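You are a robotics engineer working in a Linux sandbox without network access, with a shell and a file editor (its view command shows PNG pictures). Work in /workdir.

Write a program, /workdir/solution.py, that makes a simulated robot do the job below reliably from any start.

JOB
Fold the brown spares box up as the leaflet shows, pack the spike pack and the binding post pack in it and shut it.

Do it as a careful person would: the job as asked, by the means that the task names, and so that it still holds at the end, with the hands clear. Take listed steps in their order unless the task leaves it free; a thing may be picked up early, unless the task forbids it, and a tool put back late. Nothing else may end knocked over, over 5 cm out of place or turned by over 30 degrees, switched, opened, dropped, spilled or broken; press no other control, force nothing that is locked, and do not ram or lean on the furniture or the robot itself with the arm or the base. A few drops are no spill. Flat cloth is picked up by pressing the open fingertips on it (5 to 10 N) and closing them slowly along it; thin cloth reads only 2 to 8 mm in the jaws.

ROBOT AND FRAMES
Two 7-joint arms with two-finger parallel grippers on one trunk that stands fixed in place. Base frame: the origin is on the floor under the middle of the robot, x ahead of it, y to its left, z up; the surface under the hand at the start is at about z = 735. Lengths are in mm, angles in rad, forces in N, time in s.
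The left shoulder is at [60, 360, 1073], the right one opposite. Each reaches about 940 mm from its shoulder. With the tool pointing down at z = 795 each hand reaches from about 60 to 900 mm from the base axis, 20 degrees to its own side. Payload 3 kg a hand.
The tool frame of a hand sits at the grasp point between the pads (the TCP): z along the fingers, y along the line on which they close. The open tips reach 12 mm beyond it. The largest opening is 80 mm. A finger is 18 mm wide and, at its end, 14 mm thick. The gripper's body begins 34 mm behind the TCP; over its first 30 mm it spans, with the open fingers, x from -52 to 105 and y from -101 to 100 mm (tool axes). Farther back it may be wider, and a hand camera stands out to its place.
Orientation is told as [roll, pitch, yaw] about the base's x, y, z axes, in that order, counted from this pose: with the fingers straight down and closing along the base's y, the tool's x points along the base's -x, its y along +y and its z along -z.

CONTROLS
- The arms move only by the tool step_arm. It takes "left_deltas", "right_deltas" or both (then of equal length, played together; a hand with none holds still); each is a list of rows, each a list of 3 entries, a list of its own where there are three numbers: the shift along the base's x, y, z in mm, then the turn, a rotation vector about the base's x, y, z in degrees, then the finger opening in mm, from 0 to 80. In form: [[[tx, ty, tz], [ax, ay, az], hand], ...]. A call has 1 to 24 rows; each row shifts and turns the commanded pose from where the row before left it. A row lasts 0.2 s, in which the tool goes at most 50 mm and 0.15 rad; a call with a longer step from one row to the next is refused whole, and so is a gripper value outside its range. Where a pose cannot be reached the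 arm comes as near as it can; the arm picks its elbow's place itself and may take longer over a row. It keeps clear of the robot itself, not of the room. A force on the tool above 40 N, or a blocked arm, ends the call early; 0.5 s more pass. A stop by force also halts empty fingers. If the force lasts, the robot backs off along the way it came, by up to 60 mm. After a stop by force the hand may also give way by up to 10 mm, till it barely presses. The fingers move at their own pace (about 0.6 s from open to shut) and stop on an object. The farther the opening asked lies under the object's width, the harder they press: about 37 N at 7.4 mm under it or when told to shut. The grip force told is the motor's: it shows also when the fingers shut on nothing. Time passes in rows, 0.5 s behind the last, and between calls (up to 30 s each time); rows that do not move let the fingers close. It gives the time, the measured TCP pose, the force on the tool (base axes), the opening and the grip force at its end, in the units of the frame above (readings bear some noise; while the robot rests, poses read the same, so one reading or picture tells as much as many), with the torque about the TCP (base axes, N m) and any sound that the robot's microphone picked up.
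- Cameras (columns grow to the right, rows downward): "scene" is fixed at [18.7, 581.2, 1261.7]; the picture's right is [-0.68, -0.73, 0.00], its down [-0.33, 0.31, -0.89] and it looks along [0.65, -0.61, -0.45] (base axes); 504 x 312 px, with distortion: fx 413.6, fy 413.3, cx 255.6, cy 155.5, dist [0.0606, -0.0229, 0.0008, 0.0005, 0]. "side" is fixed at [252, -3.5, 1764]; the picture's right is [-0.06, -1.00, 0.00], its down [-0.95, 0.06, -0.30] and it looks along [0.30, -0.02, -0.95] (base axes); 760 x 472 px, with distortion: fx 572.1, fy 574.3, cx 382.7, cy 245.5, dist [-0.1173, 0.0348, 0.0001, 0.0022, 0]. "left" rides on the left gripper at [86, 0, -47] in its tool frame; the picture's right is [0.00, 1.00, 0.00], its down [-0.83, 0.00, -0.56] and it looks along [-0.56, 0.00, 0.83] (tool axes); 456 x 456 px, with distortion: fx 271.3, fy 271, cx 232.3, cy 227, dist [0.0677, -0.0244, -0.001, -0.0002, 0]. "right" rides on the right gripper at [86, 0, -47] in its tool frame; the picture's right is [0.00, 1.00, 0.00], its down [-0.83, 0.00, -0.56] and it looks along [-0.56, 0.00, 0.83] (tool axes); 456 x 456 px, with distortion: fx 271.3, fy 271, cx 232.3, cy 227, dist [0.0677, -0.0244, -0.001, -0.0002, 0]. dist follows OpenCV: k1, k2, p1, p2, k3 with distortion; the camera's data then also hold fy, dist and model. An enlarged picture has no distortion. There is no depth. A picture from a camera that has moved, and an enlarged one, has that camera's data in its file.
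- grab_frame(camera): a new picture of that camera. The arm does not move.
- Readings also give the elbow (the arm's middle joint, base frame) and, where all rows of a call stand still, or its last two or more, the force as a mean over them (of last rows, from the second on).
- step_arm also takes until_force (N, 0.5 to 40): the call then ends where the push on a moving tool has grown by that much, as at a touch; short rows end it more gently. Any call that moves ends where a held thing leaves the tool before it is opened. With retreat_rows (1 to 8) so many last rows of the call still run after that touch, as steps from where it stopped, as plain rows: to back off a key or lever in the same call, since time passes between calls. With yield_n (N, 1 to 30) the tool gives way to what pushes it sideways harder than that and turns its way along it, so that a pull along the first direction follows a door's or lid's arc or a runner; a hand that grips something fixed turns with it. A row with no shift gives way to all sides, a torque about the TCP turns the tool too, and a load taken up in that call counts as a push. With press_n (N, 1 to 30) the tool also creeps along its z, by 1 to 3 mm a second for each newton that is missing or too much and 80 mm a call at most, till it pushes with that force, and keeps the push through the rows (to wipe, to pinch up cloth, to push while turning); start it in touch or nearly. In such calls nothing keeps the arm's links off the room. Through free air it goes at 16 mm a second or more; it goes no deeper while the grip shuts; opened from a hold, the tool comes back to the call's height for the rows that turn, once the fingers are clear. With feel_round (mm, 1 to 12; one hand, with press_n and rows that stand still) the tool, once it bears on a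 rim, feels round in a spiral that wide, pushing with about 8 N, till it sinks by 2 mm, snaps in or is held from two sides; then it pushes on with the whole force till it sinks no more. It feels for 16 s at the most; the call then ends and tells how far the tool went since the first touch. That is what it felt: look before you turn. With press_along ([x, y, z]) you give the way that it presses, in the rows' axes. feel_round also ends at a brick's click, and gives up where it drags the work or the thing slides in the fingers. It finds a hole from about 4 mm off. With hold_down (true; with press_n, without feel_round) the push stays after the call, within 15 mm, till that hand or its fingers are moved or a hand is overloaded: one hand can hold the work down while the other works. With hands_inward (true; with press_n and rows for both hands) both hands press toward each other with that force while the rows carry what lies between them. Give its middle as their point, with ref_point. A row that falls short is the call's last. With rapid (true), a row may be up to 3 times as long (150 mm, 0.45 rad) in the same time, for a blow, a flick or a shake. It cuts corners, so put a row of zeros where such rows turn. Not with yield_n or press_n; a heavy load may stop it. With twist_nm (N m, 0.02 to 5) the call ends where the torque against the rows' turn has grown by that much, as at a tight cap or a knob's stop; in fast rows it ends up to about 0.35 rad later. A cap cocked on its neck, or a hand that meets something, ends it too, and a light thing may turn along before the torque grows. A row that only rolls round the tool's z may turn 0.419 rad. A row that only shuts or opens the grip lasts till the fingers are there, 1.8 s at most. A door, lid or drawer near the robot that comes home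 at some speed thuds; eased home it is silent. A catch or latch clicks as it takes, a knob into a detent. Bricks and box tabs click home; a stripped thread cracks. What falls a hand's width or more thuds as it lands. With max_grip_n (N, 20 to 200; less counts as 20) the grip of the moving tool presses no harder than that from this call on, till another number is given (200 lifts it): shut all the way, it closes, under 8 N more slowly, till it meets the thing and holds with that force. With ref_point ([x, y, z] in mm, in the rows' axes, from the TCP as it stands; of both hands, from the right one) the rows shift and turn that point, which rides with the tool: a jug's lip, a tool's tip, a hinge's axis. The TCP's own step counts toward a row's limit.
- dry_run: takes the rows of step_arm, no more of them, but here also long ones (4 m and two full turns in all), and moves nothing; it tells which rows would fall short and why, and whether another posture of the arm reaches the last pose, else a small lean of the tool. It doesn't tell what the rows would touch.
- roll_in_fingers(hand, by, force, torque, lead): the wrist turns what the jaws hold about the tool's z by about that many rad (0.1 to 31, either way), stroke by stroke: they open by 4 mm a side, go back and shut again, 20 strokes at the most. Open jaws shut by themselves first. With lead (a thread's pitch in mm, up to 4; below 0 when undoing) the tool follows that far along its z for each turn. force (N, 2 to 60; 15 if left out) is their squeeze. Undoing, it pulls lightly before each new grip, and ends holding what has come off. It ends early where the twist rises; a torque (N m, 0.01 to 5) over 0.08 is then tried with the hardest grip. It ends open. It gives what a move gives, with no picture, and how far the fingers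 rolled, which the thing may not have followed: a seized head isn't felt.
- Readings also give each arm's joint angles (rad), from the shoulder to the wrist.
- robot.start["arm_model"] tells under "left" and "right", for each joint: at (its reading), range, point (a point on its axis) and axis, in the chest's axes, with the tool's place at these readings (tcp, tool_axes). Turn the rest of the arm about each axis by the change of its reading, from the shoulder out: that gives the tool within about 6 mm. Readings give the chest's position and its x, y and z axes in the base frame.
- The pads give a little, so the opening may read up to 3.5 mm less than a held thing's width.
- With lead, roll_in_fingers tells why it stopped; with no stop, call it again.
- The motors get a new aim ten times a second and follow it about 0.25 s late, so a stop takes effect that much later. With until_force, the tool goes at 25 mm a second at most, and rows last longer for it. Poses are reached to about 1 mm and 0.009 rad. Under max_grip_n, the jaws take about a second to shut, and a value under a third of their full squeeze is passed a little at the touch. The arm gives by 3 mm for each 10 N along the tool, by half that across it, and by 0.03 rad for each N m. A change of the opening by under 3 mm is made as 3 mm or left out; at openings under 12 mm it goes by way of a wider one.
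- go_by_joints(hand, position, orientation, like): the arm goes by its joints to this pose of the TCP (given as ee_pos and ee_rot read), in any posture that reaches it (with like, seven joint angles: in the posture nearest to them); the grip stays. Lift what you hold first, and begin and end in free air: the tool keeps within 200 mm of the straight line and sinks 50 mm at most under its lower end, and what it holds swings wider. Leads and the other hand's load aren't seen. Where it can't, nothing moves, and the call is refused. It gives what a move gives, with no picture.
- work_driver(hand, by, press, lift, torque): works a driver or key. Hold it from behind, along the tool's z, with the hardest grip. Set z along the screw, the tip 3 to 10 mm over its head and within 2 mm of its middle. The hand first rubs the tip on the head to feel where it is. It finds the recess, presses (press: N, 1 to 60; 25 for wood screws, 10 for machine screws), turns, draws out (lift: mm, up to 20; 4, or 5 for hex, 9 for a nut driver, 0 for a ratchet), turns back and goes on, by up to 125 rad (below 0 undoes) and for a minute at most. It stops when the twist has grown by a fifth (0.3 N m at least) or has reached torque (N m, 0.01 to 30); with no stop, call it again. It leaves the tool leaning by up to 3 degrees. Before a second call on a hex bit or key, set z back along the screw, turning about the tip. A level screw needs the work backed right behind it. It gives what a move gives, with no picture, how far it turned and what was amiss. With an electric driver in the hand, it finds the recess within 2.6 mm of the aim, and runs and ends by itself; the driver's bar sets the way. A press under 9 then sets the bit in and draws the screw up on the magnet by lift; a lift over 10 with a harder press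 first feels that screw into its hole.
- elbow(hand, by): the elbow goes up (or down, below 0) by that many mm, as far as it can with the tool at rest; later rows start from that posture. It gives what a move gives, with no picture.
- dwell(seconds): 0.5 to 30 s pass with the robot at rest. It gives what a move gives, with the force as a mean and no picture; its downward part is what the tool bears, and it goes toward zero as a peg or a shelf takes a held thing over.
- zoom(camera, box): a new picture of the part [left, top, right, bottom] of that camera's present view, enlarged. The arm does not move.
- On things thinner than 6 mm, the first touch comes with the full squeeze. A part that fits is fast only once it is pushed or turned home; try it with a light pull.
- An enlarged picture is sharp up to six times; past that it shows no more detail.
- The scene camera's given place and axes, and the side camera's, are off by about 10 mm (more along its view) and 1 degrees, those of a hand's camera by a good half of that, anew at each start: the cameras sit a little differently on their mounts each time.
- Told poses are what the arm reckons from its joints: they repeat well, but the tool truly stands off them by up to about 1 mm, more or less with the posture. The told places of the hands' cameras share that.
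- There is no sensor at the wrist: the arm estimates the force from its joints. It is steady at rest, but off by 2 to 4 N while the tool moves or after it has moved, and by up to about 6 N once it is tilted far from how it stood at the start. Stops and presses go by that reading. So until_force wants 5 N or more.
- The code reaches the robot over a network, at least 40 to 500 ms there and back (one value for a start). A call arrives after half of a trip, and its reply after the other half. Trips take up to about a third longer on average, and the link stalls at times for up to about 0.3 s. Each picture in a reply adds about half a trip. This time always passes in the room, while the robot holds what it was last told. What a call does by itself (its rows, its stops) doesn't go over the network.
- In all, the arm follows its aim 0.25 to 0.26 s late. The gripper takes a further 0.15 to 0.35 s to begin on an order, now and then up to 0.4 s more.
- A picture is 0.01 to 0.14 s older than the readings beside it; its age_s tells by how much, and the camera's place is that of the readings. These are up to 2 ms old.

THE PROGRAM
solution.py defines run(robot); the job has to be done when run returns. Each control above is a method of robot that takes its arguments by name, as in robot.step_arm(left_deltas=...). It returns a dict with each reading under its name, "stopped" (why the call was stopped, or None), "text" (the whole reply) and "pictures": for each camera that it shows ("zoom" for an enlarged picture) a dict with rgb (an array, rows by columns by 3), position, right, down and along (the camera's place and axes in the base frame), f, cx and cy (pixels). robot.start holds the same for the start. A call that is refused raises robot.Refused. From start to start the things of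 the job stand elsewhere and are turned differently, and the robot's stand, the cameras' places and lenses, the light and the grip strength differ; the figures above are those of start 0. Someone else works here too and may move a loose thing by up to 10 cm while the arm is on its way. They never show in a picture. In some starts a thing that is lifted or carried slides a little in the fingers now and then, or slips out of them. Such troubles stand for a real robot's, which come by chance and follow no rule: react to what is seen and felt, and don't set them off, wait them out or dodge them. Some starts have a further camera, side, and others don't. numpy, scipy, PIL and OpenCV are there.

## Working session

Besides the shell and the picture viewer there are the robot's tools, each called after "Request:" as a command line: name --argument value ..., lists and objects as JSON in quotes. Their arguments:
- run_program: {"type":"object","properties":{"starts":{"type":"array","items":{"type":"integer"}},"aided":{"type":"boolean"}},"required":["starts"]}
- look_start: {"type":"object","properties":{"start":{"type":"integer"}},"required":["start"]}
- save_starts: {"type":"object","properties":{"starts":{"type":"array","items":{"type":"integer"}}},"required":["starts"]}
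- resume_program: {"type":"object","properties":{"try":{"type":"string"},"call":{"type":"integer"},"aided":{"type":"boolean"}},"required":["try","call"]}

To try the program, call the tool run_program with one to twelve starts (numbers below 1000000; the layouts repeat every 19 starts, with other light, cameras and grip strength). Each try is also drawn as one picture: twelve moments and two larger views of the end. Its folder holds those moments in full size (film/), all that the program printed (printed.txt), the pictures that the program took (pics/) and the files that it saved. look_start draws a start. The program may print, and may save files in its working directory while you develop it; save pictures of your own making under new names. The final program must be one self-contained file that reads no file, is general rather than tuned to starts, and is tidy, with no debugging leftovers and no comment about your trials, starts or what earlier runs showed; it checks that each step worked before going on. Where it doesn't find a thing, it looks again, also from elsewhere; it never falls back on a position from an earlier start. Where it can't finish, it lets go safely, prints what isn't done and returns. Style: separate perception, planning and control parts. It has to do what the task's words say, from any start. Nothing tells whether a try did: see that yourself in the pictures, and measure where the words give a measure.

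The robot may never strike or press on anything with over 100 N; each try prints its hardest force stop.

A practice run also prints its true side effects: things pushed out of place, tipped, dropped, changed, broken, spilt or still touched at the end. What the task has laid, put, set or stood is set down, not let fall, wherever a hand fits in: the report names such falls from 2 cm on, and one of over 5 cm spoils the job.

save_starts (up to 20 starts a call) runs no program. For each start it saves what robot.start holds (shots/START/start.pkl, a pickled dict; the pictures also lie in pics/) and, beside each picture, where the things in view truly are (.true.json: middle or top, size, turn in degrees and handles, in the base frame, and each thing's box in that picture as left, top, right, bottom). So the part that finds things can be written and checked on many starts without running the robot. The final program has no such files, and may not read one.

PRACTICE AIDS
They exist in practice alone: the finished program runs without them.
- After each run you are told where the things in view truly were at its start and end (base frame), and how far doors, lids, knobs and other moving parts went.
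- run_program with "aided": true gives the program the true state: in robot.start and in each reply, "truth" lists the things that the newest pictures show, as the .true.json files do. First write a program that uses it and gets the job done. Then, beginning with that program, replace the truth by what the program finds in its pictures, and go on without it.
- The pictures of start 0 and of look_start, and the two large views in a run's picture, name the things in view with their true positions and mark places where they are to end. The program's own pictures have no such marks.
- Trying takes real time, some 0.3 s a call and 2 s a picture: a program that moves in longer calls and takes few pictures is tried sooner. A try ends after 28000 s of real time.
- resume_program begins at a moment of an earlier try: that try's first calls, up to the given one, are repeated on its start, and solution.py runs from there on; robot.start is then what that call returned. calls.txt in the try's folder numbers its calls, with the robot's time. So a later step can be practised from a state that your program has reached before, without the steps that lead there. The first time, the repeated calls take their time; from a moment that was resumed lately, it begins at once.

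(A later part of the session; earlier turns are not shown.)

```bash
cd /workdir && cat src/a_model.py src/b_see.py
```

```text
"""Fold the brown spares box up, pack the spike pack and the binding post pack in it, and shut it.

Parts: geometry, the model of the box, perception (hand cameras), planning (poses and paths),
control (rows for the arms) and the job (steps, each checked by a look or by feel).

Box frame: origin in the middle of the box's floor, on the bench; Y toward the front wall, Z up.
Lengths are in mm, angles in degrees, forces in N.
"""
import itertools
import math
import re
from collections import namedtuple

import cv2
import numpy as np
from scipy.optimize import least_squares
from scipy.spatial.transform import Rotation

# ======================================================================== geometry

HANDS = ('left', 'right')
BENCH_Z = 735.0
SHOULDER = {'left': (60.0, 360.0), 'right': (60.0, -360.0)}
DOWN = np.diag([-1.0, 1.0, -1.0])
UP = np.array([0.0, 0.0, 1.0])
TIP = 12.0
FINGER_HALF_WIDTH = 9.0


def vec(*values):
    return np.array(values, float)


def sin(degrees):
    return math.sin(math.radians(degrees))


def cos(degrees):
    return math.cos(math.radians(degrees))


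def wrap(degrees, period=360.0):
    return (degrees + period / 2) % period - period / 2


def rot(axis, degrees):
    axis = np.eye(3)['xyz'.index(axis)] if isinstance(axis, str) else np.asarray(axis, float)
    return cv2.Rodrigues(axis / np.linalg.norm(axis) * math.radians(degrees))[0]


class Place(namedtuple('Place', 'x y yaw')):
    """Where a thing lies on the bench."""

    @property
    def axes(self):
        return rot('z', self.yaw)

    @property
    def origin(self):
        return vec(self.x, self.y, BENCH_Z)

    def to_base(self, points):
        return np.asarray(points, float) @ self.axes.T + self.origin

    def from_base(self, points):
        return (np.asarray(points, float) - self.origin) @ self.axes

    def toward(self, other, share):
        return Place(*(vec(*self) + share * (vec(*other) - vec(*self))))


def rectangle(x0, x1, y0, y1):
    return [(x0, y0), (x1, y0), (x1, y1), (x0, y1)]


def cuboid(xs, ys, zs):
    return np.array(list(itertools.product(xs, ys, zs)), float)


# ======================================================================== the box and the packs

CARD = 3.0
SIDE_X, FRONT_Y, BACK_Y, EAR_Y, WING_X = 91.5, 86.7, -86.0, 83.0, 87.0
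WALL, WALL_TOP, INNER_WALL, LID, FLAP, WING = 51.3, 7.0, 48.3, 163.0, 43.0, 43.6
LID_Y = -137.0
FLAP_Y = LID_Y - LID
PACK_SIZE = {'binding post pack': (78.0, 48.0, 22.0), 'spike pack': (70.0, 44.0, 22.0)}

Panel = namedtuple('Panel', 'parent hinge outward outlines')


def side_name(sx):
    return 'far side' if sx > 0 else 'near side'


def ear_name(sx, sy):
    return ('far' if sx > 0 else 'near') + (' front ear' if sy > 0 else ' back ear')


def wing_name(sx):
    return 'far wing' if sx > 0 else 'near wing'


def make_panels():
    """The flat blank: convex outlines, each panel hinged on one that is listed before it."""
    top_y = FRONT_Y + WALL
    inner_y = top_y + WALL_TOP
    end_y = inner_y + INNER_WALL
    panels = {
        'floor': Panel(None, None, None, [rectangle(-SIDE_X, SIDE_X, BACK_Y, FRONT_Y)]),
        'front wall': Panel('floor', (0, FRONT_Y), (0, 1), [rectangle(-93, 93, FRONT_Y, top_y)]),
        'wall top': Panel('front wall', (0, top_y), (0, 1), [rectangle(-89, 89, top_y, inner_y)]),
        'inner wall': Panel('wall top', (0, inner_y), (0, 1), [rectangle(-86, 86, inner_y, end_y),
                                                               rectangle(34, 67, end_y, end_y + 3),
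                                                               rectangle(-67, -34, end_y, end_y + 3)]),
        'back wall': Panel('floor', (0, BACK_Y), (0, -1), [rectangle(-92, 92, LID_Y, BACK_Y)]),
        'lid': Panel('back wall', (0, LID_Y), (0, -1), [rectangle(-88, 88, FLAP_Y, LID_Y)]),
        'flap': Panel('lid', (0, FLAP_Y), (0, -1),
                      [[(-82.5, FLAP_Y), (82.5, FLAP_Y), (70.5, FLAP_Y - FLAP), (-70.5, FLAP_Y - FLAP)]]),
    }
    ear = [(95, EAR_Y), (140.5, EAR_Y), (140.5, 122), (131.5, 143), (95, 143)]
    wing = [(WING_X, -145), (97, -147), (105, -152), (114, -163), (123, -177), (WING_X + WING, -192),
            (WING_X + WING, -279), (WING_X, -295)]
    for sx in (1, -1):
        panels[side_name(sx)] = Panel('floor', (sx * SIDE_X, 0), (sx, 0),
                                      [rectangle(sx * SIDE_X, sx * (SIDE_X + WALL), -84, 84)])
        panels[wing_name(sx)] = Panel('lid', (sx * WING_X, 0), (sx, 0), [[(sx * x, y) for x, y in wing]])
        for sy in (1, -1):
            panels[ear_name(sx, sy)] = Panel(side_name(sx), (0, sy * EAR_Y), (0, sy),
                                             [[(sx * x, sy * y) for x, y in ear]])
    return panels


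PANELS = make_panels()
CREASES = [name for name in PANELS if name != 'floor']


def panel_frames(folds):
    """For each panel the turn and shift that take it from the flat blank to these crease angles."""
    frames = {'floor': (np.eye(3), np.zeros(3))}
    for name in CREASES:
        panel = PANELS[name]
        turn = rot((panel.outward[1], -panel.outward[0], 0), folds[name])
        hinge = vec(*panel.hinge, CARD / 2)
        axes, shift = frames[panel.parent]
        frames[name] = (axes @ turn, axes @ (hinge - turn @ hinge) + shift)
    return frames


def panel_solids(place, folds):
    """The corners of each convex piece of card, in the base frame."""
    for name, (axes, shift) in panel_frames(folds).items():
        for outline in PANELS[name].outlines:
            corners = vec(*[(x, y, z) for x, y in outline for z in (0, CARD)])
            yield place.to_base(corners @ axes.T + shift)


def make_rim_samples(spacing=4.0):
    """Points on both rims of every panel: panel number, point, direction of the rim, the two faces' normals."""
    rows = []
    for number, panel in enumerate(PANELS.values()):
        for outline in panel.outlines:
            corners = vec(*[(x, y, 0) for x, y in outline])
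            for a, b in zip(corners, np.roll(corners, -1, axis=0)):
                length = np.linalg.norm(b - a)
                along = (b - a) / length
                cut = np.cross(along, UP)
                cut *= np.sign(cut @ (a - corners.mean(axis=0)))
                for s, face in itertools.product(np.arange(3.0, length - 2.9, spacing), (0, 1)):
                    rows.append((number, a + s * along + face * CARD * UP, along, cut, (2 * face - 1) * UP))
    return [np.array(column) for column in zip(*rows)]


RIM_PANEL, RIM_POINT, RIM_ALONG, RIM_CUT, RIM_FACE = make_rim_samples()


def rim_frames(place, folds, which):
    """The turn and shift, into the base frame, of the rim samples with these numbers."""
    frames = panel_frames(folds)
    axes = place.axes @ np.array([frames[name][0] for name in PANELS])
    shifts = place.to_base([frames[name][1] for name in PANELS])
    return axes[RIM_PANEL[which]], shifts[RIM_PANEL[which]]


def turned(axes, vectors):
    return np.einsum('nij,nj->ni', axes, vectors)


def rim_points(place, folds, which):
    axes, shifts = rim_frames(place, folds, which)
    return turned(axes, RIM_POINT[which]) + shifts


# ======================================================================== perception

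CARD_TONE = 0.40
MAP_CELL = 4.0
MAP_X = np.arange(200.0, 1000.0, MAP_CELL)
MAP_Y = np.arange(-720.0, 620.0, MAP_CELL)


def hand_solids(opening, with_camera):
    """Boxes that cover a hand and its wrist, in the tool frame."""
    half = opening / 2
    solids = [cuboid((-33, 33), (-103, 103), (-115, -33)), cuboid((-54, -24), (-22, 22), (-80, -41)),
              cuboid((-62, 62), (-62, 62), (-330, -115))]
    for sign in (1, -1):
        solids += [cuboid((-12, 12), (sign * (half - 2), sign * (half + 18)), (-8, TIP + 2)),
                   cuboid((-13, 13), (sign * (half - 2), sign * (half + 30)), (-35, -8))]
    return solids + ([cuboid((30, 108), (-24, 24), (-115, -31))] if with_camera else [])


class Camera:
    """What is learned about a hand camera: the error of its mount and the colour that grey has in it."""

    def __init__(self):
        self.mount = np.zeros(6)
        self.cast = None


class View:
    """One picture of a hand camera, freed of distortion and split into colours."""

    def __init__(self, camera, picture, robot_solids):
        self.camera = camera
        self.focal = vec(picture['f'], picture.get('fy', picture['f']))
        self.centre = vec(picture['cx'], picture['cy'])
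        self.told_position = np.asarray(picture['position'], float)
        self.told_axes = np.column_stack([picture['right'], picture['down'], picture['along']])
        self.shape = picture['rgb'].shape[:2]
        matrix = vec((self.focal[0], 0, self.centre[0]), (0, self.focal[1], self.centre[1]), (0, 0, 1))
        maps = cv2.initUndistortRectifyMap(matrix, np.asarray(picture.get('dist', np.zeros(5)), float), None,
                                           matrix, self.shape[::-1], cv2.CV_32FC1)
        rgb = cv2.remap(picture['rgb'].astype(np.float32), *maps, cv2.INTER_LINEAR)
        inside = (maps[0] > 1) & (maps[0] < self.shape[1] - 2) & (maps[1] > 1) & (maps[1] < self.shape[0] - 2)
        self.clear = inside & ~self.draw(robot_solids)
        self.classify(rgb)

    def classify(self, rgb):
        logs = np.log(cv2.GaussianBlur(rgb, (0, 0), 0.7) + 4)
        tones = logs[..., :1] - logs[..., 1:]
        if self.camera.cast is None:
            self.camera.cast = self.find_cast(tones[self.clear & (rgb[..., 1] > 50)])
        redness, tone = np.moveaxis(tones - self.camera.cast, 2, 0)
        self.warmth = rgb[..., 0] - rgb[..., 2] * math.exp(self.camera.cast[1])
        self.card = (tone > CARD_TONE) & (redness < 0.6 * tone + 0.1)
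        self.bench = (np.abs(tone) < 0.15) & (np.abs(redness) < 0.1) & self.clear
        self.pack = {'binding post pack': (redness > 0.6) & (redness > 0.75 * tone) & self.clear,
                     'spike pack': (redness < -0.35) & (tone < -0.3) & self.clear}

    @staticmethod
    def find_cast(tones):
        """The bench is the least warm of the large plain areas."""
        plain = tones[np.abs(tones[:, 1]) < 0.3]
        cool = plain[np.abs(plain[:, 1] - np.percentile(plain[:, 1], 25)) < 0.07]
        return np.median(cool, axis=0)

    def pose(self, mount=None):
        mount = self.camera.mount if mount is None else mount
        return (self.told_position + self.told_axes @ mount[:3],
                self.told_axes @ cv2.Rodrigues(np.radians(mount[3:]))[0])

    def local(self, points, mount=None):
        position, axes = self.pose(mount)
        return (points - position) @ axes

    def pixels(self, local):
        return self.centre + self.focal * local[..., :2] / np.maximum(local[..., 2:], 1.0)

    def project(self, points, mount=None):
        return self.pixels(self.local(points, mount))

    def on_level(self, pixels, z):
        """Where the rays through these pixels meet a level plane."""
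        position, axes = self.pose()
        rays = np.column_stack([(pixels - self.centre) / self.focal, np.ones(len(pixels))]) @ axes.T
        return position + rays * ((z - position[2]) / np.minimum(rays[:, 2:], -1e-3))

    def draw(self, solids, near=8.0):
        """The pixels that these convex solids cover."""
        mask = np.zeros(self.shape, np.uint8)
        for solid in solids:
            local = self.local(solid)
            front, behind = local[local[:, 2] > near], local[local[:, 2] <= near]
            if len(front) == 0:
                continue
            cuts = [a + (b - a) * (near - a[2]) / (b[2] - a[2]) for a in front for b in behind]
            pixels = self.pixels(np.vstack([front] + cuts))
            cv2.fillConvexPoly(mask, cv2.convexHull(np.round(pixels * 16).astype(np.int32)), 1, shift=4)
        return mask > 0

    @staticmethod
    def sample(image, pixels):
        pixels = pixels.astype(np.float32)
        return cv2.remap(image.astype(np.float32), pixels[..., 0], pixels[..., 1], cv2.INTER_LINEAR)

    def from_above(self, mask):
        """A mask laid onto the map of the bench; rows go along x."""
        cells = np.stack(np.meshgrid(MAP_X, MAP_Y, [BENCH_Z], indexing='ij'), axis=-1)[:, :, 0]
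        local = self.local(cells)
        return (self.sample(mask, self.pixels(local)) > 0.5) & (local[..., 2] > 20)


Matches = namedtuple('Matches', 'view which normal pixel expected')


def match_outline(view, place, folds, reach):
    """Find the edge of the card near each point of the outline that the model shows in this view."""
    which = np.arange(len(RIM_POINT))
    axes, shifts = rim_frames(place, folds, which)
    points = turned(axes, RIM_POINT) + shifts
    sight = view.pose()[0] - points
    cut, face = turned(axes, RIM_CUT), turned(axes, RIM_FACE)
    local = view.local(points)
    pixel = view.pixels(local)
    tangent = view.project(points + turned(axes, RIM_ALONG)) - pixel
    length = np.linalg.norm(tangent, axis=1) + 1e-9
    normal = np.column_stack([tangent[:, 1], -tangent[:, 0]]) / length[:, None]
    normal *= np.sign(np.sum(normal * (view.project(points + cut + face) - pixel), axis=1))[:, None]
    on_outline = (np.sum(sight * cut, axis=1) > 0) != (np.sum(sight * face, axis=1) > 0)
    keep = on_outline & (local[:, 2] > 30) & (length > 0.25) & np.all((pixel > 4) & (pixel < view.shape[0] - 5), axis=1)
    which, pixel, normal = which[keep], pixel[keep], normal[keep]
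    if len(which) == 0:
        return Matches(view, which, normal, pixel, 0)

    def profile(image, steps):
        return view.sample(image, pixel[:, None] + normal[:, None] * np.asarray(steps, float)[:, None])

    covered = view.draw(panel_solids(place, folds))
    keep = ((profile(covered, (2, 3, 4, 5)).max(axis=1) < 0.5) & (profile(covered, (-3, -2)).min(axis=1) > 0.5)
            & (profile(view.clear, (-4, 0, 4)).min(axis=1) > 0.9))
    steps = np.arange(-reach - 3, reach + 4)
    card, warmth, clear = (profile(image, steps) for image in (view.card, view.warmth, view.clear))
    at = np.arange(3, len(steps) - 3)
    is_edge = ((card[:, at - 2] > 0.5) & (card[:, at - 3] > 0.5) & (card[:, at + 2] < 0.5) & (card[:, at + 3] < 0.5)
               & (clear[:, at + 3] > 0.9))
    drop = np.where(is_edge, warmth[:, at - 1] - warmth[:, at + 1], 0) / (1 + (steps[at] / (1.5 * reach)) ** 2)
    best = at[drop.argmax(axis=1)]
    window = np.take_along_axis(warmth, best[:, None] + np.arange(-3, 4), axis=1)
    inner, outer = window[:, :2].mean(axis=1), window[:, -2:].mean(axis=1)
    share = np.clip((window[:, 2:5] - outer[:, None]) / np.maximum(inner - outer, 1)[:, None], -0.1, 1.1)
    offset = steps[best] + share.sum(axis=1) - 1.5
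    found = keep & (drop.max(axis=1) > 0) & (inner - outer > 6)
    return Matches(view, which[found], normal[found], (pixel + normal * offset[:, None])[found], int(keep.sum()))


class BoxEstimate:
    """The place of the box and the angles of its creases, kept up to date from pictures."""

    def __init__(self):
        self.place = None
        self.folds = dict.fromkeys(CREASES, 0.0)
        self.doubt = dict.fromkeys(CREASES, 0.0)

    def expect(self, name, angle, doubt=3.0):
        self.folds[name], self.doubt[name] = angle, doubt

    def fit(self, views, reaches=(14, 7, 4, 3), cameras=()):
        """Fit the place, the folded creases and the mounts of these cameras to the outline; tell the share that fits."""
        loose = [name for name in CREASES if self.doubt[name] > 0]
        prior = vec(*self.place, *[self.folds[name] for name in loose], *[0] * 6 * len(cameras))
        spread = vec(30, 30, 10, *[self.doubt[name] for name in loose], *(6, 6, 8, 0.8, 0.8, 0.8) * len(cameras))
        state = np.concatenate([prior[:3 + len(loose)]] + [camera.mount for camera in cameras])

        def unpack(x):
            mounts = dict(zip(cameras, x[3 + len(loose):].reshape(-1, 6)))
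            return Place(*x[:3]), {**self.folds, **dict(zip(loose, x[3:]))}, mounts

        def misses(x):
            place, folds, mounts = unpack(x)
            return np.concatenate([np.sum(m.normal * (m.view.project(rim_points(place, folds, m.which),
                                                                     mounts.get(m.view.camera)) - m.pixel), axis=1)
                                   for m in matches])

        for reach in reaches:
            matches = [match_outline(view, *unpack(state)[:2], reach) for view in views]
            if sum(len(m.which) for m in matches) < 25:
                return 0.0
            for scale in (reach / 2, reach / 4, reach / 6):
                miss = misses(state)
                slopes = np.column_stack([(misses(state + 0.01 * e) - miss) / 0.01 for e in np.eye(len(state))])
                weighted = slopes.T / (1 + (miss / scale) ** 2)
                state = state - np.linalg.solve(weighted @ slopes + np.diag(spread ** -2.0),
                                                weighted @ miss + (state - prior) / spread ** 2)
            for camera, mount in unpack(state)[2].items():
                camera.mount = mount
        self.place, self.folds, _ = unpack(state)
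        return float(np.sum(np.abs(misses(state)) < 1.2) / max(sum(m.expected for m in matches), 60))

    def search(self, views, yaws):
        """Set the place to where the model's outline best covers the card seen anywhere on the bench."""
        card = np.any([view.from_above(view.card & view.clear) for view in views], axis=0)
        other = np.any([view.from_above(~view.card & view.clear) for view in views], axis=0)
        seen = np.where(other, -1, card).astype(np.float32)
        eye = np.mean([view.pose()[0] for view in views], axis=0)
        here = self.place or Place(eye[0], eye[1], 0)
        half, best = 105, -np.inf
        for yaw in yaws:
            shape = np.zeros((2 * half + 1,) * 2, np.uint8)
            for solid in panel_solids(here._replace(yaw=yaw), self.folds):
                shadow = eye + (solid - eye) * (eye[2] - BENCH_Z) / np.maximum(eye[2] - solid[:, 2:], 30)
                cells = (shadow - here.origin)[:, 1::-1] / MAP_CELL + half
                cv2.fillConvexPoly(shape, cv2.convexHull(np.round(cells).astype(np.int32)), 1)
            pattern = 2.0 * shape - cv2.dilate(shape, np.ones((13, 13), np.uint8))
            score = cv2.filter2D(seen, -1, pattern.astype(np.float32), borderType=cv2.BORDER_CONSTANT)
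            if score.max() > best:
                best = score.max()
                i, j = np.unravel_index(score.argmax(), score.shape)
                self.place = Place(MAP_X[i], MAP_Y[j], yaw)

    def mismatch(self, views, folds):
        """How many pixels disagree with the model at these crease angles."""
        solids = list(panel_solids(self.place, {**self.folds, **folds}))
        return sum(np.count_nonzero((view.draw(solids) != view.card) & view.clear) for view in views)

    def choose(self, views, options):
        """Take that set of crease angles which explains the pictures best."""
        self.folds.update(min(options, key=lambda folds: self.mismatch(views, folds)))


def find_pack(view, name, floor=0.0):
    """The place of a pack that lies flat, this high over the bench, and its miss in pixels; None if not seen."""
    length, width, height = PACK_SIZE[name]
    corners = cuboid((-length / 2, length / 2), (-width / 2, width / 2), (floor, floor + height))
    directions = vec(*[(cos(a), sin(a)) for a in range(0, 360, 10)]).T
    mask = cv2.morphologyEx(view.pack[name].astype(np.uint8), cv2.MORPH_OPEN, np.ones((2, 2), np.uint8), anchor=(0, 0))
    mask &= view.pack[name]
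    gap = int(view.focal[0] * 16 / (view.pose()[0][2] - BENCH_Z)) | 1
    count, labels = cv2.connectedComponents(cv2.dilate(mask, np.ones((gap, gap), np.uint8)))
    found = []
    for label in range(1, count):
        pixels = np.argwhere((labels == label) & (mask > 0))[:, ::-1].astype(float)
        if len(pixels) < 80:
            continue
        reach = (pixels @ directions).max(axis=0)
        x, y, _ = view.on_level(pixels.mean(axis=0, keepdims=True), BENCH_Z + floor + height)[0]

        def misses(place):
            return (view.project(Place(*place).to_base(corners)) @ directions).max(axis=0) - reach

        fit = min((least_squares(misses, (x, y, yaw), loss='soft_l1') for yaw in (0, 45, 90, 135)),
                  key=lambda result: result.cost)
        found.append((Place(*fit.x[:2], wrap(fit.x[2], 180)), float(np.mean(np.abs(fit.fun)))))
    return min(found, key=lambda item: item[1], default=None)


class Bench:
    """The front edge of the bench and the part of its top that was seen bare."""

    def __init__(self, views):
        self.bare = np.any([view.from_above(view.bench) for view in views], axis=0)
        seen = np.any([view.from_above(view.clear & ~view.card) for view in views], axis=0)
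        middle = np.abs(MAP_Y) < 400
        share = self.bare[:, middle].sum(axis=1) / np.maximum(seen[:, middle].sum(axis=1), 30)
        span = 12
        rises = [share[i:i + span].mean() - share[max(i - span, 0):i].mean() for i in range(1, len(share) - span)]
        self.edge = float(MAP_X[1 + int(np.argmax(rises))] - MAP_CELL / 2)
```

```bash
cd /workdir && cat src/c_ctl.py src/t1.py
```

```text
# ======================================================================== control

Pose = namedtuple('Pose', 'position axes grip', defaults=(None,))


class Trouble(Exception):
    """A move was stopped, or a step did not give what it should."""


class Arms:
    """Plays paths of tool poses as rows and keeps track of what the arms were told."""

    def __init__(self, robot):
        self.robot = robot
        self.reading = robot.start
        self.grip = {hand: float(np.clip(round(self.opening(hand)), 0, 80)) for hand in HANDS}
        self.aim = {}
        self.sounds = ''
        self.anchor(*HANDS)

    def pose(self, hand):
        axes = Rotation.from_euler('xyz', self.reading[hand + '_ee_rot']).as_matrix() @ DOWN
        return Pose(vec(*self.reading[hand + '_ee_pos']), axes)

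    def force(self, hand):
        return vec(*self.reading[hand + '_force'])

    def opening(self, hand):
        return self.reading[hand + '_opening']

    def squeeze(self, hand):
        return self.reading[hand + '_grasp_force']

    def anchor(self, *hands):
        """Count further moves from the measured pose: right in free air, and after a stop."""
        for hand in hands:
            self.aim[hand] = self.pose(hand)

    def note(self, reading):
        self.reading = reading
        self.sounds += ' '.join(re.findall(r'heard:.*', reading['text']))

    def wait(self, seconds):
        self.note(self.robot.dwell(seconds=seconds))

    def stages(self, paths, step, turn):
        """Cut the hands' paths, which are walked side by side, into poses one row apart."""
        last = {hand: self.aim[hand]._replace(grip=self.grip[hand]) for hand in paths}
        stages = []
        for poses in zip(*paths.values()):
            legs = {}
            for hand, pose in zip(paths, poses):
                start = last[hand]
                last[hand] = Pose(*(old if new is None else new for old, new in zip(start, pose)))
                legs[hand] = (start, last[hand].position - start.position,
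                              Rotation.from_matrix(last[hand].axes @ start.axes.T).as_rotvec())
            count = max(max(math.ceil(np.linalg.norm(shift) / step),
                            math.ceil(math.degrees(np.linalg.norm(spin)) / turn), 1) for _, shift, spin in legs.values())
            for share in np.arange(1, count + 1) / count:
                stages.append({hand: Pose(start.position + share * shift, cv2.Rodrigues(share * spin)[0] @ start.axes,
                                          last[hand].grip) for hand, (start, shift, spin) in legs.items()})
        return stages

    def play(self, stages):
        rows = {}
        for stage in stages:
            for hand, pose in stage.items():
                spin = Rotation.from_matrix(pose.axes @ self.aim[hand].axes.T).as_rotvec(degrees=True)
                rows.setdefault(hand + '_deltas', []).append(
                    [(pose.position - self.aim[hand].position).tolist(), spin.tolist(), float(pose.grip)])
                self.aim[hand], self.grip[hand] = pose, pose.grip
        self.note(self.robot.step_arm(**rows))
        return self.reading['stopped']

    def move(self, paths, step=40.0, turn=8.0):
        """Walk the paths at no more than this many mm and degrees a row."""
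        stages = self.stages(paths, step, turn)
        for _ in range(6):
            while stages:
                stopped = self.play(stages[:24])
                if stopped:
                    break
                stages = stages[24:]
            else:
                return
            idle = {hand: self.aim[hand]._replace(grip=self.grip[hand]) for hand in HANDS if hand not in paths}
            self.anchor(*HANDS)
            if 'left the tool' not in stopped:
                raise Trouble(stopped)
            row = re.search(r'stopped in row (\d+)', self.reading['text'])
            stages = [{**idle, **stage} for stage in stages[min(int(row.group(1)) if row else 1, len(stages)) - 1:]]
            stages[:1] = self.stages({hand: [pose] for hand, pose in stages[0].items()}, step, turn)
        raise Trouble('the move was stopped again and again')

    def path(self, hand, poses, step=40.0, turn=8.0, rest=0):
        self.move({hand: list(poses) + [Pose(None, None)] * rest}, step, turn)

    def fly(self, hand, *poses, step=40.0):
        """A path that ends in free air."""
        self.path(hand, poses, step)
        self.anchor(hand)

    def shift(self, hand, offset, step=40.0, grip=None):
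        self.path(hand, [Pose(self.aim[hand].position + offset, None, grip)], step)

    def set_grip(self, hand, opening, rest=0):
        self.path(hand, [Pose(None, None, opening)], rest=rest)

    def rise(self, hand, height):
        """Straight up, till the fingertips are at least this high over the bench."""
        position = self.aim[hand].position.copy()
        if position[2] < BENCH_Z + TIP + height:
            position[2] = BENCH_Z + TIP + height
            self.fly(hand, Pose(position, None))

    def solids(self, seen_from):
        for hand in HANDS:
            pose = self.pose(hand)
            for solid in hand_solids(self.opening(hand), hand != seen_from):
                yield solid @ pose.axes.T + pose.position

    def picture(self, hand):
        return self.robot.grab_frame(camera=hand)['pictures'][hand]


import pickle
def outward(hand, lean=0.0):
    sign = -1 if hand == 'left' else 1
    return rot('x', sign * lean) @ rot('z', sign * 90) @ DOWN
def tool(place, point, axes, grip=None, at=(0, 0, TIP)):
    axes = place.axes @ axes
    return Pose(place.to_base(point) - axes @ vec(*at), axes, grip)
def run(robot):
    arms=Arms(robot); cams={h:Camera() for h in HANDS}; box=BoxEstimate(); log=[]; T={}
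    def view(h):
        r=robot.grab_frame(camera=h); pic=r['pictures'][h]; sol=list(arms.solids(h))
        for t in r.get('truth') or []: T[t['name']]=t
        log.append(dict(hand=h,pic=pic,solids=sol,truth=r.get('truth'),reading={k:v for k,v in arms.reading.items() if k not in('pictures','truth','arm_model')}))
        return View(cams[h],pic,sol)
    def both(l,r,**k): arms.move({'left':l,'right':r},**k); arms.anchor(*HANDS)
    def tp():
        t=T['brown spares box']; return t['centre'][:2],wrap(t['yaw']-180)
    O=Place(0,0,0)
    both([tool(O,(420,190,270),DOWN,80)],[tool(O,(420,-220,270),DOWN,80)])
    V=[view(h) for h in HANDS]
    box.search(V,range(-90,91,4)); q=box.fit(V); bench=Bench(V)
    print('first',np.round(box.place,1),round(q,2),tp(),'edge',bench.edge)
    p=box.place
    for l,r in((((-90,150,130),DOWN),((-60,-200,150),DOWN)),(((-40,130,130),outward('left')),((0,-225,190),outward('right'))),(((-40,120,250),outward('left')),((0,-150,120),outward('right')))):
        both([tool(p,*l)],[tool(p,*r)]); V+=[view(h) for h in HANDS]
    q=box.fit(V,cameras=list(cams.values()))
    print('cal',np.round(box.place,1),round(q,2),[c.mount.round(2) for c in cams.values()])
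    for n in PACK_SIZE: print(n,[(np.round(f[0]).tolist(),round(f[1],1)) for f in (find_pack(v,n) for v in V[:4:2]) if f],T[n]['centre'][:2],wrap(T[n]['yaw'],180))
    pickle.dump(log,open('log.pkl','wb'))
    for it in range(2):
        p=box.place; goal=Place(min(max(p.x,bench.edge+112),bench.edge+185,630),p.y,0)
        def pr(pl,z): return [tool(pl,(-35,160,z),outward('left'),40)],[tool(pl,(0,-120,z),outward('right'),40)]
        both(*pr(p,40)); both(*pr(p,10),step=20); f0=[arms.force(h)[2] for h in HANDS]
        l,r=pr(p,-1); arms.move({'left':l,'right':r},step=3); print('F',[round(arms.force(h)[2]-f,1) for h,f in zip(HANDS,f0)])
        P=[pr(p.toward(goal,s),-1) for s in np.linspace(0,1,7)[1:]]
        try: arms.move({'left':[a[0][0] for a in P],'right':[a[1][0] for a in P]},step=2.2,turn=2)
        except Trouble as e: print('trouble',e)
        print('F',[arms.force(h).round() for h in HANDS])
        both(*[[Pose(arms.aim[h].position+40*UP,None)] for h in HANDS])
        both([tool(goal,(-40,130,170),outward('left'),80)],[tool(goal,(0,-225,190),outward('right'),80)])
        V=[view(h) for h in HANDS]; box.search(V,np.arange(-60,61,4.)); q=box.fit(V)
        print('goal',np.round(goal),'now',np.round(box.place,1),round(q,2),tp(),arms.reading['clock'])
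    pickle.dump(log,open('log.pkl','wb'))
```

```bash
cd /workdir && cat lib.py
```

```text
import numpy as np, json, math
from scipy.spatial.transform import Rotation as Rot
R0=np.diag([-1.,1,-1])
def rot(axis,deg):
    a=np.array({'x':[1,0,0],'y':[0,1,0],'z':[0,0,1]}[axis] if isinstance(axis,str) else axis,float)
    return Rot.from_rotvec(a/np.linalg.norm(a)*math.radians(deg)).as_matrix()
def A(*v): return np.array(v,float)
def sin(d): return math.sin(math.radians(d))
def cos(d): return math.cos(math.radians(d))
HANDS=('left','right')
KNOWN={'clock','chest position','chest axes'}|{h+'_'+k for h in HANDS for k in('ee_pos','ee_rot','force','torque','opening','grasp_force','joint angles','elbow','still pressing with','mean force')}
SH={'left side':'LS','right side':'RS','left front ear':'LF','right front ear':'RF','left back ear':'LB','right back ear':'RB','front wall':'FW','wall top':'WT','inner wall':'IW','back wall':'BW','lid':'LID','lid flap':'FL','left lid wing':'LW','right lid wing':'RW'}
class Bot:
    def __init__(s,robot):
        s.r=robot; s.last=robot.start; s.truth={}; s.cams={}; s.n=0; s.fresh=set()
        s.note(robot.start); s.cams.update(robot.start.get('pictures',{}))
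        if 'left_ee_pos' not in robot.start: s.note(robot.dwell(seconds=.5))
        s.grip={h:min(80,round(s.last[h+'_opening'])) if s.last[h+'_grasp_force']<5 else 0 for h in HANDS}
        s.cmd={}; s.sync()
    def sync(s,hs=HANDS):
        for h in hs: s.cmd[h]=(s.pos(h),s.R(h))
    def note(s,r):
        s.n+=1
        if 'left_ee_pos' in r: s.last=r
        s.fresh=set()
        for t in r.get('truth') or []:
            k=t['name'].replace('brown spares box ',''); s.truth[k]=t; s.fresh.add(k)
        return r
    def pos(s,h): return np.array(s.last[h+'_ee_pos'],float)
    def R(s,h): return Rot.from_euler('xyz',s.last[h+'_ee_rot']).as_matrix()@R0
    def F(s,h): return np.array(s.last[h+'_force'],float)
    def rows(s,paths,step=40,ang=8):
        out={h:[] for h in paths}
        cur={h:s.cmd[h] for h in paths}
        N=len(next(iter(paths.values())))
        for i in range(N):
            n=1;d={}
            for h in paths:
                p,R,g=paths[h][i]
                p=cur[h][0] if p is None else np.array(p,float); R=cur[h][1] if R is None else R
                if g is not None: s.grip[h]=g
                dp=p-cur[h][0]; dr=np.degrees(Rot.from_matrix(R@cur[h][1].T).as_rotvec())
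                n=max(n,math.ceil(np.linalg.norm(dp)/step),math.ceil(np.linalg.norm(dr)/ang))
                d[h]=(dp,dr); cur[h]=(p,R)
            for h in paths:
                out[h]+=[[(d[h][0]/n).tolist(),(d[h][1]/n).tolist(),float(s.grip[h])]]*n
        return out,cur
    def run(s,paths,step=40,ang=8,**kw):
        out,cur=s.rows(paths,step,ang)
        N=len(next(iter(out.values())))
        for k in range(0,N,24):
            r=s.note(s.r.step_arm(**{h+'_deltas':out[h][k:k+24] for h in out},**kw))
            for ln in s.extra(): 
                if 'as was asked' not in ln and 'stops so far' not in ln: print('  !',ln.replace('hand out of reach, approached as far as the arm can:','short')[:200])
            if r['stopped']:
                s.sync(); return r
        s.cmd.update(cur)
        if 'press_n' in kw or 'yield_n' in kw: s.sync(list(paths))
        return r
    def extra(s):
        return [ln for ln in s.last['text'].split('\n') if ln.split(':')[0] not in KNOWN and 'joints allow' not in ln]
    def go(s,h,p=None,R=None,g=None,**kw): return s.run({h:[(p,R,g)]},**kw)
    def path(s,h,pts,**kw): return s.run({h:pts},**kw)
    def hold(s,h,f=12): return s.path(h,[(None,None,None)]*6,press_n=f,hold_down=True)
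    def zoom_at(s,cam,P,half):
        c=s.cams.get(cam) or s.grab(cam); d=np.array(P)-c['position']; z=d@c['along']
        u=c['cx']+c['f']*(d@c['right'])/z; v=c['cy']+c['f']*(d@c['down'])/z; k=c['f']*half/z
        H,W=c['rgb'].shape[:2]
        return s.note(s.r.zoom(camera=cam,box=[int(max(0,u-k*W/H)),int(max(0,v-k)),int(min(W,u+k*W/H)),int(min(H,v+k))]))
    def grab(s,cam):
        r=s.note(s.r.grab_frame(camera=cam)); s.cams[cam]=r['pictures'][cam]; return s.cams[cam]
    def frame(s):
        t=s.truth['brown spares box']; s.o=A(t['centre'][0],t['centre'][1],735); s.Rb=rot('z',t['yaw']-180)
    def P(s,x,y,z): return s.o+s.Rb@A(x,y,z)
    def L(s,h): return s.Rb.T@(s.pos(h)-s.o)
    def ang(s): return ' '.join(f"{SH[k]}{'=' if k in s.fresh else '~'}{v['now']:.0f}" for k,v in s.truth.items() if k in SH and abs(v['now'])>1.5)
    def tip(s,h): return s.Rb.T@(s.pos(h)+s.R(h)@A(0,0,12)-s.o)
    def st(s,tag='',h='left'):
        t=s.truth['brown spares box']
        print(f'[{s.n-1}]',tag,s.tip(h).round(1),'F',(s.Rb.T@s.F(h)).round(0),s.ang(),'box',*[int(v) for v in t['centre']],int(t['yaw']),t['tilt'])
    def dry(s,paths):
        g=dict(s.grip); out,cur=s.rows(paths,1e9,1e9); s.grip=g
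        return s.r.dry_run(**{h+'_deltas':out[h] for h in out})
    PIV={'left side':(91.5,0),'right side':(-91.5,0),'front wall':(0,86.7),'back wall':(0,-86),'lid':(0,-137),'lid flap':(0,-300),'wall top':(0,138),'inner wall':(0,145),'left lid wing':(87,-220),'right lid wing':(-87,-220)}
    def loc(s):
        T=s.truth; a=[(0,0.3)]; w=[T['brown spares box']['centre'][:2]]
        for k,p in s.PIV.items():
            if k in s.fresh and T[k]['pivot'][2]<738.5: a.append(p); w.append(T[k]['pivot'][:2])
        a=np.array(a,float); w=np.array(w,float); da=a-a.mean(0); dw=w-w.mean(0)
        y0=T['brown spares box']['yaw']-180
        H=np.array([np.sum(da*dw),np.sum(da[:,0]*dw[:,1]-da[:,1]*dw[:,0])])+1e4*A(cos(y0),sin(y0))
        s.yaw=math.degrees(math.atan2(H[1],H[0])); s.Rb=rot('z',s.yaw)
        s.o=A(*(w.mean(0)-s.Rb[:2,:2]@a.mean(0)),735)
    def W(s,pt,R,at=(0,0,12),g=None):
        """waypoint: tool point `at` on box point pt, R in box axes"""
        R=s.Rb@R
        return (s.P(*pt)-R@A(*at),R,g)
    def box_zoom(s,cam='side'): s.zoom_at(cam,s.P(0,-70,0),190)
    def press(s,h,pt,R,g,f=18,above=70):
        low=(0,0,12)
        drop=max(-(R@A(x,y,0))[2] for x in(-8,8) for y in(-g/2-14,g/2+14))
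        s.path(h,[s.W((pt[0],pt[1],above),R,g=g)]); s.path(h,[s.W((pt[0],pt[1],pt[2]+drop+8),R)],step=25)
        s.sync([h]); s.path(h,[load(s,h,s.W((pt[0],pt[1],pt[2]+drop),R),A(0,0,-f)),(None,None,None),(None,None,None)],step=3)
    def up(s,h,dz=60): s.sync([h]); s.go(h,s.pos(h)+A(0,0,dz))
def OUT(h,lean=0): return rot('x',-lean if h=='left' else lean)@rot('z',-90 if h=='left' else 90)@R0
def fold_path(L,top,pre=5,back=11):
    pts=[]
    for a in list(range(0,20,4))+list(range(20,71,10)):
        pts.append((-L*cos(a)+pre*(1-a/110)-1.5*sin(a),0.7+L*sin(a)))
    r=L-back
    for a in np.linspace(90,top,7):
        pts.append((-r*cos(a)-1.5*sin(a),1.5+r*sin(a)-1.5*cos(a)))
    return pts
def pinch_pose(b,H,u,R,Q,phi,w):
    """H hinge point (box xy), u inward unit (box xy), Q=(s,z) of the outer pad's tip edge, phi tilt, w opening"""
    u=A(*u,0); ax=np.cross(A(0,0,1),u); Rt=rot(ax,phi)@R
    e=u*cos(phi)-A(0,0,1)*sin(phi)
    mid=A(*H,0)+u*Q[0]+A(0,0,Q[1])+e*w/2
    return b.W(mid,Rt,g=w)
def corner(L,a): return A(-L*cos(a)-1.5*sin(a),1.5+L*sin(a)-1.5*cos(a))
def qstate(b,h,H,u,k,tag=''):
    t=b.truth; q=b.tip(h); u3=A(*u,0); e=b.Rb.T@b.R(h)[:,1]; e=e*np.sign(e@u3); w=b.last[h+'_opening']; q=q-w/2*e; F=b.Rb.T@b.F(h)
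    print(tag,'Q %.1f %.1f'%((q-A(*H,0))@u3,q[2]),'phi %.1f'%-math.degrees(math.asin(e[2])),'F %.0f %.0f'%(F@u3,F[2]),'w',w,'g',b.last[h+'_grasp_force'],'ang',t[k]['now'],t[k]['pivot'])
SHO={'left':A(60,360,0),'right':A(60,-360,0)}
def load(b,h,wp,F):
    """command offset so that the tool pushes with F (base axes)"""
    r=(wp[0]-SHO[h])*A(1,1,0); r/=np.linalg.norm(r); z=A(0,0,1); t=np.cross(z,r)
    C=.39*np.outer(r,r)+.5*np.outer(t,t)+.42*np.outer(z,z)+.126*(np.outer(r,z)+np.outer(z,r))
    return (wp[0]+C@F,wp[1],wp[2])
def padQ(b,h,H,u):
    u3=A(*u,0); e=b.Rb.T@b.R(h)[:,1]; e=e*np.sign(e@u3); q=b.tip(h)-b.last[h+'_opening']/2*e
    return A((q-A(*H,0))@u3,q[2])
def starter(b,h,H,u,R,k,L=51.3,d=11,N=26,a=9,under=7,angles=(10,18,26),verbose=False,shove=3):
    w=L+d; u3=b.Rb@A(*u,0); H=A(*H)+A(*u)*shove
    def pp(th,F,un):
        c=corner(L,th); z=c[1]; dz=z-3; ds=d+15-c[0]
        phi=math.degrees(math.atan2(dz,ds if z>3 else w)); wt=math.hypot(dz,ds)-15
        p,Rr,_=pinch_pose(b,H,u,R,(c[0],z+.9),phi,wt)
        return load(b,h,(p,Rr,wt-un),F)
    st=lambda tag: verbose and qstate(b,h,H,u,k,tag)
    q=lambda s,z: pinch_pose(b,H,u,R,(-L+s,z),-2,w)
    b.path(h,[q(-5-shove,60),q(-5-shove,8)],step=25); b.sync([h])
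    b.path(h,[q(-5-shove,.5),q(0,.5)],step=3); st('shove')
    b.path(h,[pp(0,A(0,0,-N),0)],step=3); st('press')
    F=A(0,0,-N)+u3*a
    b.path(h,[pp(0,F,under)]+[(None,None,None)]*2); st('shut')
    for th in angles:
        b.path(h,[pp(th,F,under)],step=5,ang=3); st('th %d'%th)
    b.path(h,[pp(angles[-1]*.42,A(0,0,0),under)],step=4,ang=4)
    b.path(h,[(b.cmd[h][0]+A(0,0,2),None,w+14),(None,None,None),(None,None,None)]); st('free')
def padfold(b,h,H,u,R,k,L=51.3,top=141,w=80,pre=3,off=7,dwell=8,rface=39,a0=18):
    pp=lambda Q,phi=0: pinch_pose(b,H,u,R,Q,phi,w)
    st=lambda tag: (qstate(b,h,H,u,k,tag),print('     ',b.ang()))
    b.path(h,[pp((-L-7,20),-3)],step=15)
    b.path(h,[pp((-L-7,2),-3),pp(corner(L-1,a0)-A(0,11),-3)],step=5); st('pre')
    for aa in((26,34),(44,54,64)):
        b.path(h,[pp(corner(L-pre,a)-A(0,off+2*(a<30)),-3) for a in aa],step=4); st(aa[-1])
    b.path(h,[pp(corner(r,a)) for a,r in((72,L-10),(82,rface),(92,rface))],step=5)
    arc=[pp(corner(rface,a)) for a in np.linspace(92,141,6)]
    b.path(h,arc[1:],step=5); st('141')
    for a in range(149,top+1,8):
        b.path(h,[pp(corner(rface,a))]+[(None,None,None)]*2,step=3); st(a)
    if dwell: b.note(b.r.dwell(seconds=dwell)); st('dwell')
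    b.path(h,arc[::-1]+[pp(corner(rface,65)),pp(corner(rface,65)+A(0,45))],step=10); b.st('free',h)
def ear(b,h,sx,sy,k,z=17,dwell=8,shut=27):
    R=OUT(h)
    pp=lambda s,t,w,zz=z: b.W((sx*(91.5-s),sy*(84+t),zz),R,g=w)
    st=lambda tag: print(tag,b.ang(),(b.Rb.T@b.F(h)).round(0))
    b.path(h,[pp(-50+32,32,64,80),pp(-50+32,32,64)],step=25)
    b.path(h,[pp(-20+24,40,48),pp(18+24,40,48),pp(34+24,24,48),pp(38+24,6,48)],step=7); st('one')
    b.path(h,[pp(34+24,66,48),pp(-6,66,48)],step=15); st('rest')
    b.path(h,[pp(-6,40,48),pp(-2,14,48),pp(9,-2,48),pp(10,-24,48)],step=7); st('two')
    b.path(h,[(None,None,shut)]); st('top')
    if dwell: b.note(b.r.dwell(seconds=dwell))
    b.path(h,[(None,None,48),(None,None,None),pp(10,-10,48),pp(10,22,48),pp(10,22,48,80)],step=12); st('free')
def chain(th,B,r,bw=None):
    """(s,z) of the inner wall's outer face at r; s inward from the FW hinge"""
    bw=B/2 if bw is None else bw
    d=lambda a: A(-cos(a),sin(a))
    return A(0,1.5)+51.3*d(th)+7*d(th+bw)+r*d(th+B)+1.5*d(th+B-90)
def fwst(b,h,tag,inner=False):
    w=b.last[h+'_opening']; t=b.truth
    print(tag,(padQ(b,h,(0,86.7),(0,-1))+A(w*inner,0)).round(1),' '.join(f"{SH[k]}{'=' if k in b.fresh else '~'}{t[k]['now']:.0f}" for k in SH if k in t and SH[k] in('FW','WT','IW','LF','RF','LS','RS')),(b.Rb.T@b.F(h)).round(0),w,b.last[h+'_grasp_force'],t['brown spares box']['centre'],t['brown spares box']['tilt'])
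def front(b,h='left',R=R0,w=70):
    u=(0,-1);L=106.6
    def pp(Q,phi=0,X=0): return pinch_pose(b,(X,86.7),u,R,Q,phi,w)
    st=lambda tag: fwst(b,h,tag)
    ch=lambda th,B,r: chain(th,B,r,B*.5)
    def ramp(th,B,t,o,X=0):
        a=min(th+B,90-t)
        c=ch(th,B,48.3)
        return pp(c-o*A(-cos(90-t),sin(90-t)) if th+B<90-t else ch(th,B,48.3-o),-t,X)
    starter(b,h,(0,141.5),u,R,'inner wall',L=51.8,d=14,shove=1,angles=(12,24,36),verbose=True); st('started'); b.loc()
    b.path(h,[pp((-114,20),-3)],step=25)
    b.path(h,[pp((-114,1.5),-3),pp((-L+2.5,1.5),-3)],step=5); st('pre')
    for aa in(((2,20,6,9),(7,28,15,9),(13,34,24,9)),((20,38,25,9),(30,42,25,9)),((40,44,20,10,8),(52,46,10,11,16),(62,48,0,12,24))):
        b.path(h,[ramp(*a) for a in aa],step=6); st(aa[-1])
    for pts in(((72,48,36),(85,48,36)),((90,55,36),(90,70,36),(90,85,36))):
        b.path(h,[pp(ch(*p),0,24) for p in pts],step=6); st(pts[-1])
    b.note(b.r.dwell(seconds=6))
    b.path(h,[pp(ch(*p),0,24) for p in((80,70,36),(60,55,36),(40,35,36))],step=12); st('rest')
def rollover(b,h='left',R=R0):
    H=(24,86.7);u=(0,-1);L=48.3
    def pi(Q,w,phi=0): return pinch_pose(b,H,u,R,(Q[0]-w*cos(phi),Q[1]+w*sin(phi)),phi,w)
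    heel=A(15,0)
    def st(tag):
        w=b.last[h+'_opening']; t=b.truth
        print(tag,(padQ(b,h,H,u)+A(w,0)).round(1),' '.join(f"{SH[k]}{'=' if k in b.fresh else '~'}{t[k]['now']:.0f}" for k in SH if k in t and SH[k] in('FW','WT','IW','LF','RF','LS','RS')),(b.Rb.T@b.F(h)).round(0),w,b.last[h+'_grasp_force'],t['brown spares box']['centre'],t['brown spares box']['tilt'])
    ch=lambda th,B,r: chain(th,B,r,min(B*.85,100))
    b.path(h,[pi((-75,125),50),pi((-75,72),50)],step=25)
    for pts in(((45,45,36),(55,52,36),(70,62,36)),((85,75,37),(90,85,37))):
        b.path(h,[pi(ch(*p)-heel,50) for p in pts],step=6); st(pts[-1])
    b.path(h,[pi(ch(90,98,23),50)],step=5); st(90)
    for B,r in((110,25),(125,28),(140,30),(155,32),(168,33),(180,33),(186,33)):
        Q=ch(90,B,r); b.path(h,[pi(Q,max(3,Q[0]+1.5))]+[(None,None,None)]*2,step=4); st(B)
def sidehold(b,h='right',sx=-1,Y=-42,z=28):
    R=OUT(h,15)
    b.path(h,[b.W((sx*95,Y,85),R,g=44),b.W((sx*95,Y,z+12),R)],step=25)
    b.path(h,[b.W((sx*91.5,Y,z),R)],step=8)
    b.path(h,[(None,None,16),(None,None,None),(None,None,None),(None,None,0),(None,None,None),(None,None,None),(None,None,None)]); b.st('grip',h)
    b.path(h,[b.W((sx*91.5,Y,z-5),R),(None,None,None),(None,None,None)],step=3); b.st('down',h)
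def overfold(b,h,H,u,R,k,L,top,w=80,a0=14,pre=3.5,off=7,dwell=8):
    pp=lambda Q,phi=0: pinch_pose(b,H,u,R,Q,phi,w)
    st=lambda tag: qstate(b,h,H,u,k,tag)
    def Q(a):
        if a<=90: return corner(L-pre*cos(a)**.5,a)-A(0,off)
        return corner(L-off-5*min(1,(a-90)/60),a)
    b.path(h,[pp((-L-7,20),-3)],step=15); b.sync([h])
    b.path(h,[pp((-L-7,2.5),-3),pp(Q(a0),-3)],step=4); st('pre')
    b.path(h,[pp(Q(a),-3) for a in(22,30,38)],step=4); st(38)
    b.path(h,[pp(Q(a),-3) for a in(48,58,68,79)]+[pp(Q(90))],step=4); st(90)
    b.path(h,[pp(Q(a)) for a in range(100,min(top,150)+1,10)],step=5)
    if top>150: b.path(h,[pp(Q(a)) for a in np.linspace(150,top,4)[1:]],step=3)
    st(top)
    if dwell: b.note(b.r.dwell(seconds=dwell))
    if top>150: b.path(h,[pp(Q(a)) for a in range(165,89,-15)]+[pp((-14,L-7)),pp((-14,L+25))],step=8)
    else: b.path(h,[pp(Q(90)),pp((-20,L-12)),pp((-40,L-16)),pp((-40,L+25))],step=8)
    st('free')
def dvec(a): return A(-cos(a),sin(a))
def lidpt(bw,ld,r=163,out=1.5):
    return A(-86,1.5)+51*dvec(bw)+r*dvec(bw+ld)+out*dvec(bw+ld-90)
def ramp(b,pt,lean,off,X=0,w=40):
    """right hand: the finger's inner side touches pt (Y,z), off mm from its tip"""
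    return b.W((X,pt[0],pt[1]),OUT('right',lean),at=(-9,0,12-off),g=w)

def tophold(b,lean=25,z=50):
    R=OUT('left',lean)
    b.path('left',[b.W((0,88,110),R,at=(9,0,12),g=40),b.W((0,88,62),R,at=(9,0,12))],step=25); b.sync(['left'])
    b.path('left',[b.W((0,88,z),R,at=(9,0,12))],step=3); b.st('hold')
def flappose(b,bw,ld,f,rho=18,g=None):
    p=lidpt(bw,ld,163,0)+rho*dvec(bw+ld+f)
    return b.W((0,*p),rot('x',90-(bw+ld+f))@R0,g=g)
def pack(b,name,X,Y,w):
    h='left'; t=b.truth[name]; c=A(*t['centre'][:2],735)
    yaw=(t['yaw']+135)%180-135
    R=rot('z',yaw)@R0
    b.path(h,[(c+A(0,0,120),R,w+24),(c+A(0,0,50),R,None)]); b.sync([h]); b.go(h,c+A(0,0,22),R,step=10)
    b.path(h,[(None,None,0)]); b.path(h,[(None,None,None)]*3); f0=b.F(h)
    b.go(h,c+A(0,0,110)); b.path(h,[(None,None,None)]*3); print(name,b.last['left_opening'],b.last['left_grasp_force'],f0,b.F(h))
    b.loc(); b.path(h,[b.W((X,Y,95),OUT(h)),b.W((X,Y,30),OUT(h))],step=25); b.sync([h])
    b.path(h,[b.W((X,Y,12.5),OUT(h))],step=5); b.st('set')
    b.path(h,[(None,None,w+8)]); b.up(h,90); print(b.truth[name]['centre'],b.truth[name]['yaw'],b.P(X,Y,14))
def flappt(bw,ld,f,rho): return lidpt(bw,ld,163,0)+rho*dvec(bw+ld+f)+1.5*dvec(bw+ld+f-90)
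def ledge(b,pt,lean,w=40): return b.W((0,*pt),OUT('left',lean),at=(-9,0,12),g=w)
def tst(b,tag):
    T=b.truth; g=lambda k:T[k]['now']; bw,ld,f=g('back wall'),g('lid'),g('lid flap')
    e=b.Rb.T@(b.pos('left')+b.R('left')@A(-9,0,12)-b.o); o=b.Rb.T@(A(*T['lid flap']['pivot'])-b.o); d=(e-o)[1:]
    print(tag,'BW %.1f L %.1f F %.1f'%(bw,ld,f),'hinge',o[1:].round(0),'edge',e[1:].round(1),'rho %.1f n %.1f'%(d@dvec(bw+ld+f),d@dvec(bw+ld+f-90)),'FL',(b.Rb.T@b.F('left'))[1:].round(1),'FR',(b.Rb.T@b.F('right'))[1:].round(1),'t',b.last['clock'])
def onlid(b,phi,r,yaw,w=72,bw=89):
    """right hand square to the lid, the middle of its tips at r"""
    return b.W((0,*lidpt(bw,phi-bw,r)),rot('x',180-phi)@rot('z',yaw)@R0,g=w)
def straddle(b,psi,Y=-89.5,z=44,w=72): return b.W((0,Y,z),rot('x',psi)@R0,at=(0,-w/2,12),g=w)
```

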